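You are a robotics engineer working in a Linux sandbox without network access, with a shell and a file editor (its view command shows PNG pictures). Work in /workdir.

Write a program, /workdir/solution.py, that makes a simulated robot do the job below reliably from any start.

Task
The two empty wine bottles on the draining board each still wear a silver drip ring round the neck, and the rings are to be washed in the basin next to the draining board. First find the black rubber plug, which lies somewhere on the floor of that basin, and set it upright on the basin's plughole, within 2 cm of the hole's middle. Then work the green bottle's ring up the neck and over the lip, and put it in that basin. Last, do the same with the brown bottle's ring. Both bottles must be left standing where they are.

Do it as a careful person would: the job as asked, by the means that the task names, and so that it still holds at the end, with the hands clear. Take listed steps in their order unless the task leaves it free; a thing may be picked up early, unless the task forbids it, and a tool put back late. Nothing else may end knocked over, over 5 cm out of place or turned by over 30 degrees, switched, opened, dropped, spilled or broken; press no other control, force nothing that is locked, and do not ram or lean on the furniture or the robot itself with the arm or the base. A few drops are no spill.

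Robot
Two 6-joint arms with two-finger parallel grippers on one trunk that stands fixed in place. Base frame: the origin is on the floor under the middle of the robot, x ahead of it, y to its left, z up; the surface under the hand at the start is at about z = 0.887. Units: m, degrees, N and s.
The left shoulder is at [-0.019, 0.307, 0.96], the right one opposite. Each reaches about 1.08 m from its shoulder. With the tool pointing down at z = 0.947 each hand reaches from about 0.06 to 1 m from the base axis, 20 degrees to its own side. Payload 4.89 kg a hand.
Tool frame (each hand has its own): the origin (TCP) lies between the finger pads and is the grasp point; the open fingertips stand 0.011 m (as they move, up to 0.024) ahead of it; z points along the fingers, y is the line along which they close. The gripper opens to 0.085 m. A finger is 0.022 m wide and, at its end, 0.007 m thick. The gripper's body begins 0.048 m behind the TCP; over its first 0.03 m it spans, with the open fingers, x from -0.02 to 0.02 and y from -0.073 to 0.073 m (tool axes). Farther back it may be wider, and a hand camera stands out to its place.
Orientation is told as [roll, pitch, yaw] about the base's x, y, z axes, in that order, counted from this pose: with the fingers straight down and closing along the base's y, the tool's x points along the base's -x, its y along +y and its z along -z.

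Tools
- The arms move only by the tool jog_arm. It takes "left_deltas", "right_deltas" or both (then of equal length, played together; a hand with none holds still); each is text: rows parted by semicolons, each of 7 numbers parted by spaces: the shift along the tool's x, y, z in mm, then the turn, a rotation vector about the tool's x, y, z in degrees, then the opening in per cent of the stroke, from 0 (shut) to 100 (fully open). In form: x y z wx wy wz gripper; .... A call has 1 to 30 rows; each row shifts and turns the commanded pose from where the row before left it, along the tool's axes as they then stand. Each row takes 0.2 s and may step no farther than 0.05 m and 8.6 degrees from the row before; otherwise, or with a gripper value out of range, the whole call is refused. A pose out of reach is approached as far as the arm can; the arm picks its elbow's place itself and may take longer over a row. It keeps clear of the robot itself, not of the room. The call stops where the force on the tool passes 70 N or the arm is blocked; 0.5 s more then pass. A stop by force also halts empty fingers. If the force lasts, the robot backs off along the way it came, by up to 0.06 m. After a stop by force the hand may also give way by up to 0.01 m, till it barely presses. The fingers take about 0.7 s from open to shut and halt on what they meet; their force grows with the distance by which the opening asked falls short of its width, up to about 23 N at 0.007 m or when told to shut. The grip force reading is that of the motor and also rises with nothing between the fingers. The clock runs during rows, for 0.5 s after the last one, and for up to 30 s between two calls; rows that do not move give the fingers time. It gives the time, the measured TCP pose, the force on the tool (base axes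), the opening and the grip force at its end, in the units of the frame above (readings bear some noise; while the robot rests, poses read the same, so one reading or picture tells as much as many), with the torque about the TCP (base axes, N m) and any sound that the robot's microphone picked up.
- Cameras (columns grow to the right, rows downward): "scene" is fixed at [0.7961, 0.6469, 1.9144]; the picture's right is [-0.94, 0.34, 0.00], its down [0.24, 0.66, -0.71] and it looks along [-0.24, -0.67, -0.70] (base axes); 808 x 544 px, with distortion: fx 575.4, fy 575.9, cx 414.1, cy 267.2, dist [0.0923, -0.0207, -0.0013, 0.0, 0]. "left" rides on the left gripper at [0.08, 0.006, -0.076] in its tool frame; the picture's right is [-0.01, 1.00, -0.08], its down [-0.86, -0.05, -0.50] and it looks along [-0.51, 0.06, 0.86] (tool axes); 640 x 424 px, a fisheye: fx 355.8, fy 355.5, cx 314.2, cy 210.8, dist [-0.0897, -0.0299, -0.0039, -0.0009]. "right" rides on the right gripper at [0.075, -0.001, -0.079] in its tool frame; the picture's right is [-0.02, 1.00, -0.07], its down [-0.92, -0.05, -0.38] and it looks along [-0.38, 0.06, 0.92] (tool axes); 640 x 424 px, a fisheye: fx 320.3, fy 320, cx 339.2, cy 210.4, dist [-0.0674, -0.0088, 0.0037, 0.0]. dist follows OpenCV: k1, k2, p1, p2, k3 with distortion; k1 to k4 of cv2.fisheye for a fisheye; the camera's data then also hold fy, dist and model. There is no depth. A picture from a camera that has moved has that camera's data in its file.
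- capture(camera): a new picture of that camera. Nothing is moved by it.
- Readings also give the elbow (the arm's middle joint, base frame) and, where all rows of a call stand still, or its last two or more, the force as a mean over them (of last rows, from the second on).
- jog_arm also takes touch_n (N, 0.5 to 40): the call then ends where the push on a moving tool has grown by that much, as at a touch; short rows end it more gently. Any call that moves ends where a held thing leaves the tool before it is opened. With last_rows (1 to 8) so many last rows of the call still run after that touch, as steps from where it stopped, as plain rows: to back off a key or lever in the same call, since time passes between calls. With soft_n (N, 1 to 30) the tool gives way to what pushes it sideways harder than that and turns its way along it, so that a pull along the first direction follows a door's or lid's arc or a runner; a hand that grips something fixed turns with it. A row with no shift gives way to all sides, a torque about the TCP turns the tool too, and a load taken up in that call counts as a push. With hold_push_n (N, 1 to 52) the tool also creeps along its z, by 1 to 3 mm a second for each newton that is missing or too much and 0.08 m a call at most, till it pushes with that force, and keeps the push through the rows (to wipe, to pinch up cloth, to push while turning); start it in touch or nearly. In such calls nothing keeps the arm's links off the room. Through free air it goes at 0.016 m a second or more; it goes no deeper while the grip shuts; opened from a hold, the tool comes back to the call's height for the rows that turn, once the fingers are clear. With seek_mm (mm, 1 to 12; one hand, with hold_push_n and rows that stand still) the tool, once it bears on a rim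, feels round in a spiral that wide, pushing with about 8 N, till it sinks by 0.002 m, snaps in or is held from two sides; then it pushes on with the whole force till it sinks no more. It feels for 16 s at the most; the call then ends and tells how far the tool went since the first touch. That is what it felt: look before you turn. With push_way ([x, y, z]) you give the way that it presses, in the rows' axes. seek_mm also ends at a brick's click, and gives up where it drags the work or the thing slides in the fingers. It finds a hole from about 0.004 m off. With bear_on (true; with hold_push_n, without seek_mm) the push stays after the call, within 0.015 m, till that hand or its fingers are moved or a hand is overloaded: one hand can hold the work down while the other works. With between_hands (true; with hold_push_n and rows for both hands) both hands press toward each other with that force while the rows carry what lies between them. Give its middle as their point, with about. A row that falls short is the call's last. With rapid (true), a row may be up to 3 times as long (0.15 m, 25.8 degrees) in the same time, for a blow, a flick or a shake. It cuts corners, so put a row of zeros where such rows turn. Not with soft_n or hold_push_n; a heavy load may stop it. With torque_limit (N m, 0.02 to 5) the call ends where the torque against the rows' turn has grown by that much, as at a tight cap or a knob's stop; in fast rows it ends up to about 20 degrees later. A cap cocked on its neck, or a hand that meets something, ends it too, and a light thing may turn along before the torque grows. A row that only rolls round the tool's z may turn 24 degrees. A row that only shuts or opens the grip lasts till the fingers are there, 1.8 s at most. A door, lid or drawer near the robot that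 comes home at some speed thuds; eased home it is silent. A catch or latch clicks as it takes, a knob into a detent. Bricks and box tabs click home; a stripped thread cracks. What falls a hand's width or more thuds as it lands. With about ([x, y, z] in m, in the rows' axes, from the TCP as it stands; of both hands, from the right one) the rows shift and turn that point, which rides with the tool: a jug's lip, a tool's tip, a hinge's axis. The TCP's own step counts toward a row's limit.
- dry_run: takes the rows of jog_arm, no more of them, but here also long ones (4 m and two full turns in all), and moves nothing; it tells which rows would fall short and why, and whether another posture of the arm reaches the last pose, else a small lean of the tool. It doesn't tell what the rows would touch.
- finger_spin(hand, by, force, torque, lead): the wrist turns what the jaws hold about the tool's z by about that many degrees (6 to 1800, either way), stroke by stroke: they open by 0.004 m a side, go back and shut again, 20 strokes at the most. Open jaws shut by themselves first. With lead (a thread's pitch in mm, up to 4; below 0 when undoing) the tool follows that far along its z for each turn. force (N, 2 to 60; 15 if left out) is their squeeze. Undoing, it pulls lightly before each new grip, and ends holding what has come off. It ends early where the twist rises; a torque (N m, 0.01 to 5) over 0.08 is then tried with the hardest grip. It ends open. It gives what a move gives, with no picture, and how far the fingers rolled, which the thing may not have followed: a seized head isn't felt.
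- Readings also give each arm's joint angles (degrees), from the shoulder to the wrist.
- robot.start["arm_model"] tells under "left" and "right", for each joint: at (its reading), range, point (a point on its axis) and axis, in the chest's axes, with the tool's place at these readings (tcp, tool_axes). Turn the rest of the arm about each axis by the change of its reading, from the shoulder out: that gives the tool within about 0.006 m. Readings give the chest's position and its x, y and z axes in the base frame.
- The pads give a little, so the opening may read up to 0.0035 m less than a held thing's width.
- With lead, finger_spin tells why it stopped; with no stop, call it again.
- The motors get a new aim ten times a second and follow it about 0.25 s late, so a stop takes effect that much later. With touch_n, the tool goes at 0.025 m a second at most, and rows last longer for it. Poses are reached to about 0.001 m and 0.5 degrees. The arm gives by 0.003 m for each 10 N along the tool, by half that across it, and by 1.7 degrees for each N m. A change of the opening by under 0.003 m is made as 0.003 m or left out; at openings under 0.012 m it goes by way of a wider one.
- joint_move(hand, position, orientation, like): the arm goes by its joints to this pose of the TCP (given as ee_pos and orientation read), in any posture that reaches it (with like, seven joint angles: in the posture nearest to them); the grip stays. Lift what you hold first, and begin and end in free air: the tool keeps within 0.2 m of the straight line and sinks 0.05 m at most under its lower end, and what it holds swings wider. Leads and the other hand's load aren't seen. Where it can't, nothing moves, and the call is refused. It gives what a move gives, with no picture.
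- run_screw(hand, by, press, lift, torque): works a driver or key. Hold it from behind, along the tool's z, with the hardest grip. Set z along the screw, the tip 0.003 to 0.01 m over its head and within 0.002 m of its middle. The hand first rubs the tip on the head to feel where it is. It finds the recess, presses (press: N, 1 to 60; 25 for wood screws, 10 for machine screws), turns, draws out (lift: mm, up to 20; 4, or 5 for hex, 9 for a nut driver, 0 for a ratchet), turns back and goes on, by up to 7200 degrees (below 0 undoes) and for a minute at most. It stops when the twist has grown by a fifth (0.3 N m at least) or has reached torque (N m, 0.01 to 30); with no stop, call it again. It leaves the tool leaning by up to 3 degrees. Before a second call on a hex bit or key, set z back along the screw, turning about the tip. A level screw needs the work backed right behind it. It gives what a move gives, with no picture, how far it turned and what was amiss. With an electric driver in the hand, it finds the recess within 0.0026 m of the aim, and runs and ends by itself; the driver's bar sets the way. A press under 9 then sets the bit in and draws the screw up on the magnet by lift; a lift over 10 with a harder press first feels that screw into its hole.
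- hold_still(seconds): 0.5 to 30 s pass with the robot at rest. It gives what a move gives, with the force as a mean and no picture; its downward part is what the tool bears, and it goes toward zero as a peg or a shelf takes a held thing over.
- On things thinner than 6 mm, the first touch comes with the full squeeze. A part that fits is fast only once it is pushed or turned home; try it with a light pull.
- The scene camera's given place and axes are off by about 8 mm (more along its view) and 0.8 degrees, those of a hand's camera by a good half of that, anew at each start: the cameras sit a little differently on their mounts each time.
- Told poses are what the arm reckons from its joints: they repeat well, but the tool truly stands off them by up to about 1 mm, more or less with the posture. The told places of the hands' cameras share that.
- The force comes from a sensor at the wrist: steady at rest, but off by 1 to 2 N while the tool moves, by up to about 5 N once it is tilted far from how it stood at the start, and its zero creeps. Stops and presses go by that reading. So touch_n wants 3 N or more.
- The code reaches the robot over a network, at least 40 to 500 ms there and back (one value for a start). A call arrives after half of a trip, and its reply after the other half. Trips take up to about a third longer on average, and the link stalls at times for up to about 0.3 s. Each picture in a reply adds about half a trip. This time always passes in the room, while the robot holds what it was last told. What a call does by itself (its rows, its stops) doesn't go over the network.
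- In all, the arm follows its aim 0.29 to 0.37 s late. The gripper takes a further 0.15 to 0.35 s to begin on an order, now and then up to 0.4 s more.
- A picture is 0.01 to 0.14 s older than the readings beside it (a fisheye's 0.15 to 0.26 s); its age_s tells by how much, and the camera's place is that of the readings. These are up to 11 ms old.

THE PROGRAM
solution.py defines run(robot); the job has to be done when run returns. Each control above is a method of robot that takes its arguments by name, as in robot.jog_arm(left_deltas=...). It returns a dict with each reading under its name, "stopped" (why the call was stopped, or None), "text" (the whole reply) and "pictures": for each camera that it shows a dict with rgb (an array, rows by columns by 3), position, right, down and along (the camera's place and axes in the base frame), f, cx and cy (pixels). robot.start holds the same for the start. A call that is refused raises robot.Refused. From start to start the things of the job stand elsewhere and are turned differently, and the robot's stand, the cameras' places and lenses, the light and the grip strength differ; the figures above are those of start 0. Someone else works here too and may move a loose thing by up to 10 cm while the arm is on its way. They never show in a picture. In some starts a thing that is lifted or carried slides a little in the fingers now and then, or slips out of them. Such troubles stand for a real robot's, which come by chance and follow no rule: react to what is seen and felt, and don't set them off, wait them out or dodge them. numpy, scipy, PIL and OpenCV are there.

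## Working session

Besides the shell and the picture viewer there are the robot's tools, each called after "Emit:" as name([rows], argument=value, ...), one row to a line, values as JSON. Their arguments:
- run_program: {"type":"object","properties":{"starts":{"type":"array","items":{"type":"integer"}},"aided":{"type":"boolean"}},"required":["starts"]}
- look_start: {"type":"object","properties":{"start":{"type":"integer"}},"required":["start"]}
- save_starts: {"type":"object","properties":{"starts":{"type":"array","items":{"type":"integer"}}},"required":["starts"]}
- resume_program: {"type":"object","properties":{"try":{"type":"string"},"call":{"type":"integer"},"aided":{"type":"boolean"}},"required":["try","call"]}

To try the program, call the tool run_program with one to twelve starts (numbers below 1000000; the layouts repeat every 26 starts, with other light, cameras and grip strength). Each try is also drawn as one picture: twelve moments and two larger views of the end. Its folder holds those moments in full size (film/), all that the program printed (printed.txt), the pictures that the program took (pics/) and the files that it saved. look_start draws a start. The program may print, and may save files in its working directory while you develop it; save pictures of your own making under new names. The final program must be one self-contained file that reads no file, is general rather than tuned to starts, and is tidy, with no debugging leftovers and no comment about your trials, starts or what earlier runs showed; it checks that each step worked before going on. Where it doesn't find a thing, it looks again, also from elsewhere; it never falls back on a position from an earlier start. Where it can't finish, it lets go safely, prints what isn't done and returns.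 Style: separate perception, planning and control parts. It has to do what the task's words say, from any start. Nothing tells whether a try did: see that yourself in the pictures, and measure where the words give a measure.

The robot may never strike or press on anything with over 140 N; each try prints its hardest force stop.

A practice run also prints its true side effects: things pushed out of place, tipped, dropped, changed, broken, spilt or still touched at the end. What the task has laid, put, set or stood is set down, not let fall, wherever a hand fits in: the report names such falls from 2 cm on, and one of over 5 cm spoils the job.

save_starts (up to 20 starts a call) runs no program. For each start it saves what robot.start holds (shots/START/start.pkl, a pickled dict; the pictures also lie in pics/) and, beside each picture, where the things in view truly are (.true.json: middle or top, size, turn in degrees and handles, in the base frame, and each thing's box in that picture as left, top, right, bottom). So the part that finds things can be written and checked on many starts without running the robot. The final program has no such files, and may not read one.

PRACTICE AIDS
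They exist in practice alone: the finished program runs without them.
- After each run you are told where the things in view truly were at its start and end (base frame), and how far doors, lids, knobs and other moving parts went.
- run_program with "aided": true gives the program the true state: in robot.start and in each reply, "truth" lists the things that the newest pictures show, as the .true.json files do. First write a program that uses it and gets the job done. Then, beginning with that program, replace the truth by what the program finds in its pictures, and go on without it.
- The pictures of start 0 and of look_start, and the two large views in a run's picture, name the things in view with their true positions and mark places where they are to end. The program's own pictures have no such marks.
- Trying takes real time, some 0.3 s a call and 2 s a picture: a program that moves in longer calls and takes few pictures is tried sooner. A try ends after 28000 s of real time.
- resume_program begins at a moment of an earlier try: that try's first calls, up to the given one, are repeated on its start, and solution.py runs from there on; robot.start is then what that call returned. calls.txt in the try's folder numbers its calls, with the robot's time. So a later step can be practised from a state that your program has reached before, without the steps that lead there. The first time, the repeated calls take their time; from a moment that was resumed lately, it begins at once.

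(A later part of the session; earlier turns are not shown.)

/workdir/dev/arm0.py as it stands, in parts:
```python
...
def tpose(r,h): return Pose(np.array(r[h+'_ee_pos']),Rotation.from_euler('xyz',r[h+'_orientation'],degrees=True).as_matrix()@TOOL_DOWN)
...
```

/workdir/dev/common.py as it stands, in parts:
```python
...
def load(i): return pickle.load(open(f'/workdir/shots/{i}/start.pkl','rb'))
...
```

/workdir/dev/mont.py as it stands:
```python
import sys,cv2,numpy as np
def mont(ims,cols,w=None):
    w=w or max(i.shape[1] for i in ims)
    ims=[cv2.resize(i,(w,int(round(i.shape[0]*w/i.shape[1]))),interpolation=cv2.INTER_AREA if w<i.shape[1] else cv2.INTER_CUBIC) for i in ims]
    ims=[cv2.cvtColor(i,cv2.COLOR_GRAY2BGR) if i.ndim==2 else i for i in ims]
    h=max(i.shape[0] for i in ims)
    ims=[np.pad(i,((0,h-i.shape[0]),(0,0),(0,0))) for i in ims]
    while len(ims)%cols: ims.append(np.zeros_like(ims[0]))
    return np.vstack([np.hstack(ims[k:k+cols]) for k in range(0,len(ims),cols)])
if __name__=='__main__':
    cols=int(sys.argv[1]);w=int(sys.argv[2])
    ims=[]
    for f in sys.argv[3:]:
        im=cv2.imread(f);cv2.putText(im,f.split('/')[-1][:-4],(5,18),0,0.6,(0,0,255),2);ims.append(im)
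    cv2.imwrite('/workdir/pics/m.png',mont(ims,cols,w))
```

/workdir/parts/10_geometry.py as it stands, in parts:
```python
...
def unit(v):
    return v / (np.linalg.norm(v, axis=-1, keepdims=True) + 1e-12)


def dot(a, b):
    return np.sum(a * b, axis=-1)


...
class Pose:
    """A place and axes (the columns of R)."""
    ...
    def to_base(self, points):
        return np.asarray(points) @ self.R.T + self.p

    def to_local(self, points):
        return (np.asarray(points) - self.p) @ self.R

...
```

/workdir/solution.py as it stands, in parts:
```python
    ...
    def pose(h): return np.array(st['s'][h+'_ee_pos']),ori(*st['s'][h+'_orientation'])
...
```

View /workdir/pics/m.png

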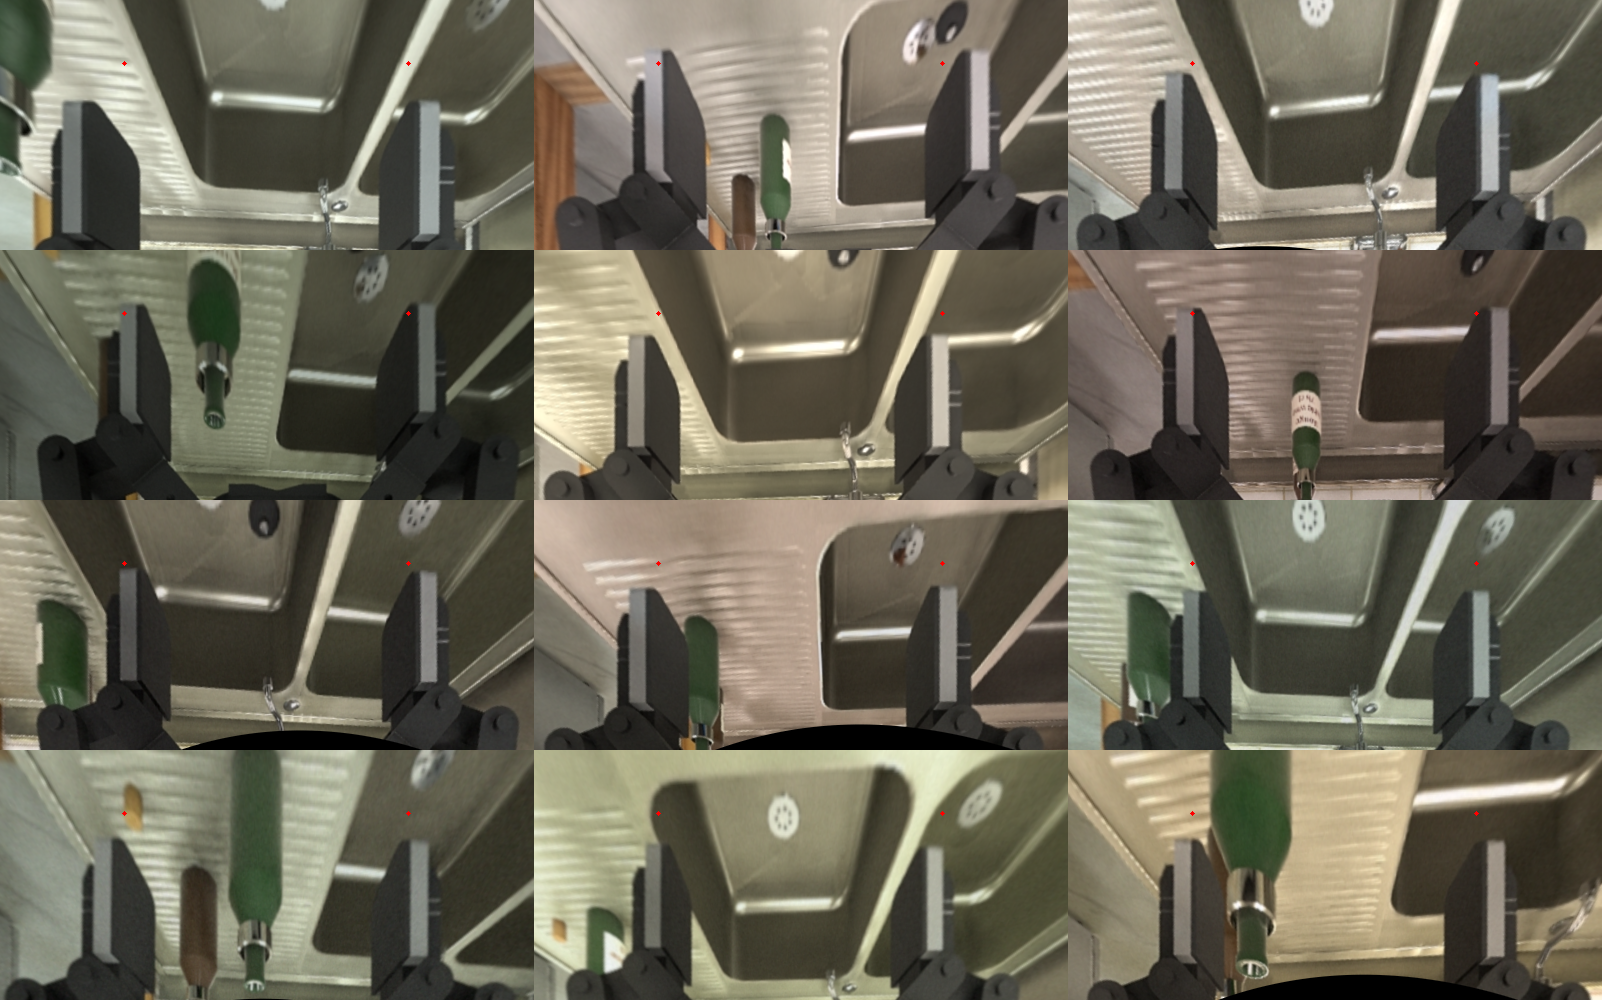

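```bash
cd /workdir; cat > parts/20_views.py <<'E'
# ====================================================================== perception

class View:
    """A picture with its lens and its place; `mount` corrects the told place (mm, degrees)."""

    def __init__(self, picture, mount=None):
        axes = np.column_stack([picture["right"], picture["down"], picture["along"]])
        self.told = Pose(np.array(picture["position"], float), Rotation.from_matrix(axes).as_matrix())
        self.pose = self.told if mount is None else self.mounted(mount)
        self.focal = np.array([picture["f"], picture.get("fy", picture["f"])])
        self.middle = np.array([picture["cx"], picture["cy"]])
        self.fisheye = picture.get("model") == "fisheye"
        self.dist = np.append(picture.get("dist", []), np.zeros(5))[:5]
        self.rgb = cv2.GaussianBlur(np.asarray(picture["rgb"], np.float32), (0, 0), 0.7)
        self.grey = self.rgb.mean(axis=2)
        self.shade = np.log(self.grey + 10.0)
        self.visible = self._lens_circle()

    def _lens_circle(self):
        labels, _ = ndimage.label(cv2.GaussianBlur(self.grey, (0, 0), 1.5) < 7)
        corners = labels[[0, 0, -1, -1], [0, -1, 0, -1]]
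        outside = np.isin(labels, corners[corners > 0]).astype(np.uint8)
        return 1 - cv2.dilate(outside, np.ones((9, 9), np.uint8))

    def mounted(self, mount):
        turn = Rotation.from_rotvec(mount[3:], degrees=True).as_matrix()
        return Pose(self.told.to_base(mount[:3] / 1000), self.told.R @ turn)

    def project(self, points, pose=None):
        c = (pose or self.pose).to_local(points)
        k = self.dist
        if self.fisheye:
            r = np.hypot(c[..., 0], c[..., 1]) + 1e-12
            t = np.minimum(np.arctan2(r, c[..., 2]), 1.25)
            s = t * t
            bent = t * (1 + s * (k[0] + s * (k[1] + s * (k[2] + s * k[3]))))
            plane = c[..., :2] * (np.where(t < 1.25, bent, 3.0) / r)[..., None]
        else:
            plane = np.clip(c[..., :2] / np.maximum(c[..., 2:], 1e-6), -1.4, 1.4)
            x, y, s = plane[..., 0], plane[..., 1], dot(plane, plane)
            skew = np.stack([2 * k[2] * x * y + k[3] * (s + 2 * x * x),
                             2 * k[3] * x * y + k[2] * (s + 2 * y * y)], axis=-1)
            plane = plane * (1 + s * (k[0] + s * (k[1] + s * k[4])))[..., None] + skew
        return plane * self.focal + self.middle

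    def shows(self, pixels):
        height, width = self.grey.shape
        u, v = np.round(pixels[..., 0]).astype(int), np.round(pixels[..., 1]).astype(int)
        inside = (u >= 1) & (u < width - 1) & (v >= 1) & (v < height - 1)
        return inside & (self.visible[np.clip(v, 0, height - 1), np.clip(u, 0, width - 1)] > 0)

    def look_up(self, image, points):
        """The image's values at these points of the room, and whether each is in sight."""
        pixels = self.project(points)
        return sample(image, pixels), self.shows(pixels)

    def hide(self, corners):
        """Leave out the part of the picture that a convex thing with these corners covers."""
        ahead = corners[unit(self.pose.to_local(corners))[:, 2] > 0.33]
        if len(ahead) >= 3:
            hull = cv2.convexHull(np.round(self.project(ahead)).astype(np.int32))
            cv2.fillConvexPoly(self.visible, hull, 0)


def sample(image, pixels):
    flat = pixels.reshape(-1, 2).astype(np.float32)
    grid = np.pad(flat, ((0, -len(flat) % 256), (0, 0))).reshape(-1, 256, 2)
    values = cv2.remap(image, grid, None, cv2.INTER_LINEAR, borderMode=cv2.BORDER_REPLICATE)
    return values.reshape(-1, *image.shape[2:])[:len(flat)].reshape(pixels.shape[:-1] + image.shape[2:])


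@dataclass
class Curve:
    """Where a model expects an edge; `rise` is the step's sign toward its right side (0: either)."""
    view: View
    image: np.ndarray
    pixels: np.ndarray
    rise: float

    def normals(self):
        along = unit(np.gradient(self.pixels, axis=0))
        return np.stack([-along[:, 1], along[:, 0]], axis=1)

    def nearest_edges(self, reach):
        """For each point: the edge found across the curve, the normal, and the edge's weight."""
        normals = self.normals()
        offsets = np.arange(-reach - 1, reach + 1.01, 0.5)
        values = sample(self.image, self.pixels[:, None] + offsets[:, None] * normals[:, None])
        slope, offsets = values[:, 2:] - values[:, :-2], offsets[1:-1]
        if slope.ndim == 3:
            slope = np.linalg.norm(slope, axis=2)
        slope = slope * self.rise if self.rise else np.abs(slope)
        best = np.argmax(slope * np.exp(-0.4 * (offsets / reach) ** 2), axis=1)
        inner = np.clip(best, 1, len(offsets) - 2)
        before, peak, after = (slope[np.arange(len(best)), inner + d] for d in (-1, 0, 1))
        between = np.clip(0.5 * (after - before) / np.maximum(2 * peak - before - after, 1e-9), -2, 2)
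        edges = self.pixels + (offsets[inner] + 0.5 * between)[:, None] * normals
        weight = np.clip(peak / max(0.6 * np.percentile(peak, 75), 1e-6), 0, 1)
        return edges, normals, weight * (best == inner) * self.view.shows(edges)


def fit_outline(outline, guess, spread, reaches, start=None):
    """Move a model's parameters till its curves lie on edges.

    Returns the parameters and, for each curve, the share of its points that found their edge.
    """
    guess, spread = np.asarray(guess, float), np.asarray(spread, float)
    x = np.zeros(len(guess)) if start is None else (start - guess) / spread

    def gaps(x, edges, normals):
        return dot(np.concatenate([c.pixels for c in outline(guess + x * spread)]) - edges, normals)

    def cost(x, edges, normals, weight, softness):
        gap = gaps(x, edges, normals)
        return np.append(weight * gap / (1 + (gap / softness) ** 2) ** 0.4, 0.7 * x)

    for reach in reaches:
        found = [curve.nearest_edges(reach) for curve in outline(guess + x * spread)]
        edges, normals, weight = (np.concatenate(part) for part in zip(*found))
        x = least_squares(cost, x, args=(edges, normals, weight, 0.3 * reach), method="lm", ftol=1e-4,
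                          max_nfev=15 * (len(x) + 1)).x
    met = (np.abs(gaps(x, edges, normals)) < 1.0) & (weight > 0.25)
    shares = [part.mean() for part in np.split(met, np.cumsum([len(f[0]) for f in found])[:-1])]
    return guess + x * spread, np.array(shares)


E
cat > dev/fing1.py <<'E'
from arm0 import *
exec(open('/workdir/parts/20_views.py').read())
from common import load,truth,pickle
from mont import mont
def tipz(w,g): return g[0]/1000+np.sqrt((g[7]/1000)**2-(w/2-g[8]/1000)**2)-np.sqrt((g[7]/1000)**2-(0.0426-g[8]/1000)**2)
G0=np.array([7.5,37.5,2.0,7.0,11,0,11,57.15,5,0,0])
def finger_lines(w,g):
    t=tipz(w,g);L,a,b,xs,c,xp=g[1:7]/1000;out=[];dt=g[9]/1000;sl=g[10]/1000
    for s in (-1,1):
        y=lambda d:s*(w/2+d)
        for A,B,rise,n in (((xs,y(a),t-0.002),(xs,y(a+sl),t-L+0.002),s,20),((xs,y(b+0.3*sl),t-0.012),(xs,y(b+sl),t-L+0.006),-s,12),((xs,y(a+.001),t-L),(xs,y(b-.001),t-L),s,6),
              ((xs,y(a+.001),t),(xs,y(b-.001),t),0,6),((0.009,y(c),t+dt),(-0.009,y(c),t+dt),-s,12),((-xp,y(c),t-0.002),(-xp,y(c+sl),t-L+0.003),-s,14)):
            out.append((np.linspace(A,B,n),-rise))
    return out
def calib(items,g,m0=None):
    def outline(m): return [Curve(v,v.grey,v.project(P.to_base(l),v.mounted(m)),r) for v,P,w in items for l,r in finger_lines(w,g)]
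    if m0 is None:
        v,P,w=items[0];cs=outline(np.zeros(6))[:12]
        sh=np.array(list(product(range(-44,45,2),repeat=2)),float)
        img=cv2.GaussianBlur(v.shade,(0,0),1.5)
        tg=[]
        for part in (cs[:6],cs[6:]):
            sc=sum(np.clip(c.rise*(sample(img,c.pixels+3*c.normals()+sh[:,None])-sample(img,c.pixels-3*c.normals()+sh[:,None])),-0.4,0.4).sum(1) for c in part)
            tg+=[c.pixels+sh[sc.argmax()] for c in part]
        tg=np.concatenate(tg);sp=np.array([4,4,4,.4,.4,.4])
        m0=least_squares(lambda m:np.append((np.concatenate([c.pixels for c in outline(m)[:12]])-tg).ravel()/10,m/sp),np.zeros(6)).x
    m,sh=fit_outline(outline,np.zeros(6),[4,4,4,.4,.4,.4],(7,4,2.5,2),m0)
    return m,sh,outline(m)
if __name__=='__main__':
    sets=[]
    for i in range(16):
        s=load(i)
        for h in ('left','right'):
            it=[(View(s['pictures'][h]),tpose(s,h),s[h+'_width'])]
            if i in (5,6):
                log=pickle.load(open(f'../runs/003_start{i}/log.pkl','rb'))
                for k in range(2): it.append((View(log[3*k+1+(h=='right')]['pictures'][h]),tpose(log[3*k],h),log[3*k][h+'_width']))
            sets.append(it)
    g=G0.copy();ms=[None]*32
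    for rnd in range(3):
        E=[]
        for k,it in enumerate(sets):
            ms[k],sh,cs=calib(it,g,ms[k]);E.append([np.concatenate(p) for p in zip(*[c.nearest_edges(4 if rnd<2 else 2) for c in cs])])
            if rnd==2: print(k//2,ms[k].round(2),sh.mean().round(2))
        def res(x):
            g=x[:len(G0)];out=[(g-G0)/3]
            for k,it in enumerate(sets):
                m=x[len(G0)+6*k:][:6]
                px=np.concatenate([v.project(P.to_base(np.concatenate([l for l,r in finger_lines(w,g)])),v.mounted(m)) for v,P,w in it])
                out+=[dot(px-E[k][0],E[k][1])*E[k][2],0.7*m/[4,4,4,.4,.4,.4]]
            return np.concatenate(out)
        r=least_squares(res,np.concatenate([g]+ms),loss='soft_l1',max_nfev=6)
        g=r.x[:len(G0)];ms=list(r.x[len(G0):].reshape(-1,6));print(g.round(2),np.median(abs(r.fun)),np.mean(ms,0).round(2),np.std(ms,0).round(2))
    ims=[]
    for k in (0,7,11,21):
        m,sh,cs=calib(sets[k],g,ms[k]);v=cs[-1].view
        im=cv2.resize(v.rgb[:,:,::-1].astype(np.uint8),None,fx=2,fy=2)
        for c in cs[-12:]:
            for p in c.pixels: cv2.circle(im,tuple(np.round(p*2+.5).astype(int)),1,(0,0,255),-1)
        ims.append(im[450:,150:1130])
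    cv2.imwrite('../pics/m.png',mont(ims,2,800))
E
cd dev; time python3 fing1.py
```

```text
[10.56 35.57  1.71  6.88 11.17  0.2  10.83 55.8   6.11  2.35 -0.08] 0.21263684624527213 [-0.07 -0.03  0.78  0.15  0.32 -0.09] [2.75 2.65 6.34 0.84 0.39 0.42]
[ 9.410e+00  3.459e+01  1.720e+00  6.890e+00  1.130e+01  1.600e-01
  1.056e+01  5.600e+01  6.420e+00  2.930e+00 -3.000e-02] 0.1624982062240441 [ 0.19 -0.15  0.3   0.07  0.21 -0.02] [2.82 2.51 6.4  0.35 0.27 0.43]
0 [ 2.55 -2.43 20.88 -0.   -0.08  0.22] 0.69
0 [ 0.5  -2.33  1.17 -0.13 -0.04 -0.15] 0.92
1 [ 2.77  1.31 13.19  0.24  0.11  0.18] 0.95
1 [-5.71  2.43 -0.77 -0.07  0.43  0.  ] 0.88
2 [ 0.45 -0.19  2.42  0.2   0.12 -0.37] 0.95
2 [ 2.94  3.01 -9.09  0.13  0.53  0.44] 0.97
3 [-1.15  0.26 -2.84 -0.05  0.35 -0.44] 0.89
3 [ -3.61   1.7  -10.07   0.33   0.15   0.03] 0.89
4 [ 3.31 -2.59  1.09  0.33  0.18 -0.09] 0.99
4 [2.56 1.32 1.48 0.28 0.27 0.11] 0.89
5 [ 0.14 -0.39 -5.32  0.48 -0.11 -0.  ] 0.86
5 [-2.2   1.28 -2.19 -0.08  0.09  0.  ] 0.84
6 [-4.29 -1.19 -4.42  0.34  0.31 -0.36] 0.83
6 [-2.14 -0.61  2.42  0.14  0.31 -0.43] 0.84
7 [ 2.23 -0.68 -8.32 -0.06 -0.    0.16] 0.93
7 [ 2.9  -2.2   4.61  0.05 -0.02  0.21] 0.88
8 [-1.81 -4.26 -2.17  0.21  0.27 -0.2 ] 0.92
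8 [ 0.44 -1.95 -5.08  0.08  0.32 -0.07] 0.92
9 [ 0.91 -1.23 -3.02 -0.    0.04  0.65] 0.91
9 [ 1.47 -1.75  6.31  0.36 -0.18 -0.31] 0.89
10 [ 1.28 -5.75 -4.32  0.29  0.02 -0.54] 0.97
10 [-1.69 -2.04 -5.17  0.07  0.48  0.24] 0.85
11 [-2.67  1.39  5.04  0.2   0.02 -0.48] 0.98
11 [-0.92 -2.86  6.08 -0.06 -0.07 -0.2 ] 0.84
12 [1.43 6.83 6.15 0.25 0.53 0.08] 0.97
12 [-5.61  1.15 -1.48  0.41  0.19 -0.16] 0.92
13 [ 2.13  1.67 -5.13  0.14 -0.09 -0.39] 0.93
13 [-0.4  -2.49  3.68 -0.29  0.37 -0.42] 0.96
14 [0.1  0.01 1.93 0.32 0.41 0.13] 0.93
14 [ 6.22  3.63 -0.65 -0.23 -0.14 -0.01] 0.88
15 [ 3.04  3.4   9.4  -0.28  0.38  0.14] 0.93
15 [ 1.96  0.81 -5.72 -0.13 -0.07 -0.34] 0.95
[ 9.250e+00  3.446e+01  1.720e+00  6.890e+00  1.125e+01  1.500e-01
  1.058e+01  5.593e+01  6.410e+00  2.990e+00 -4.000e-02] 0.1464966074113447 [ 0.07 -0.14  0.35  0.07  0.22 -0.12] [2.77 2.57 6.54 0.28 0.25 0.29]
real	0m42.326s
user	0m44.531s
sys	0m0.470s
```

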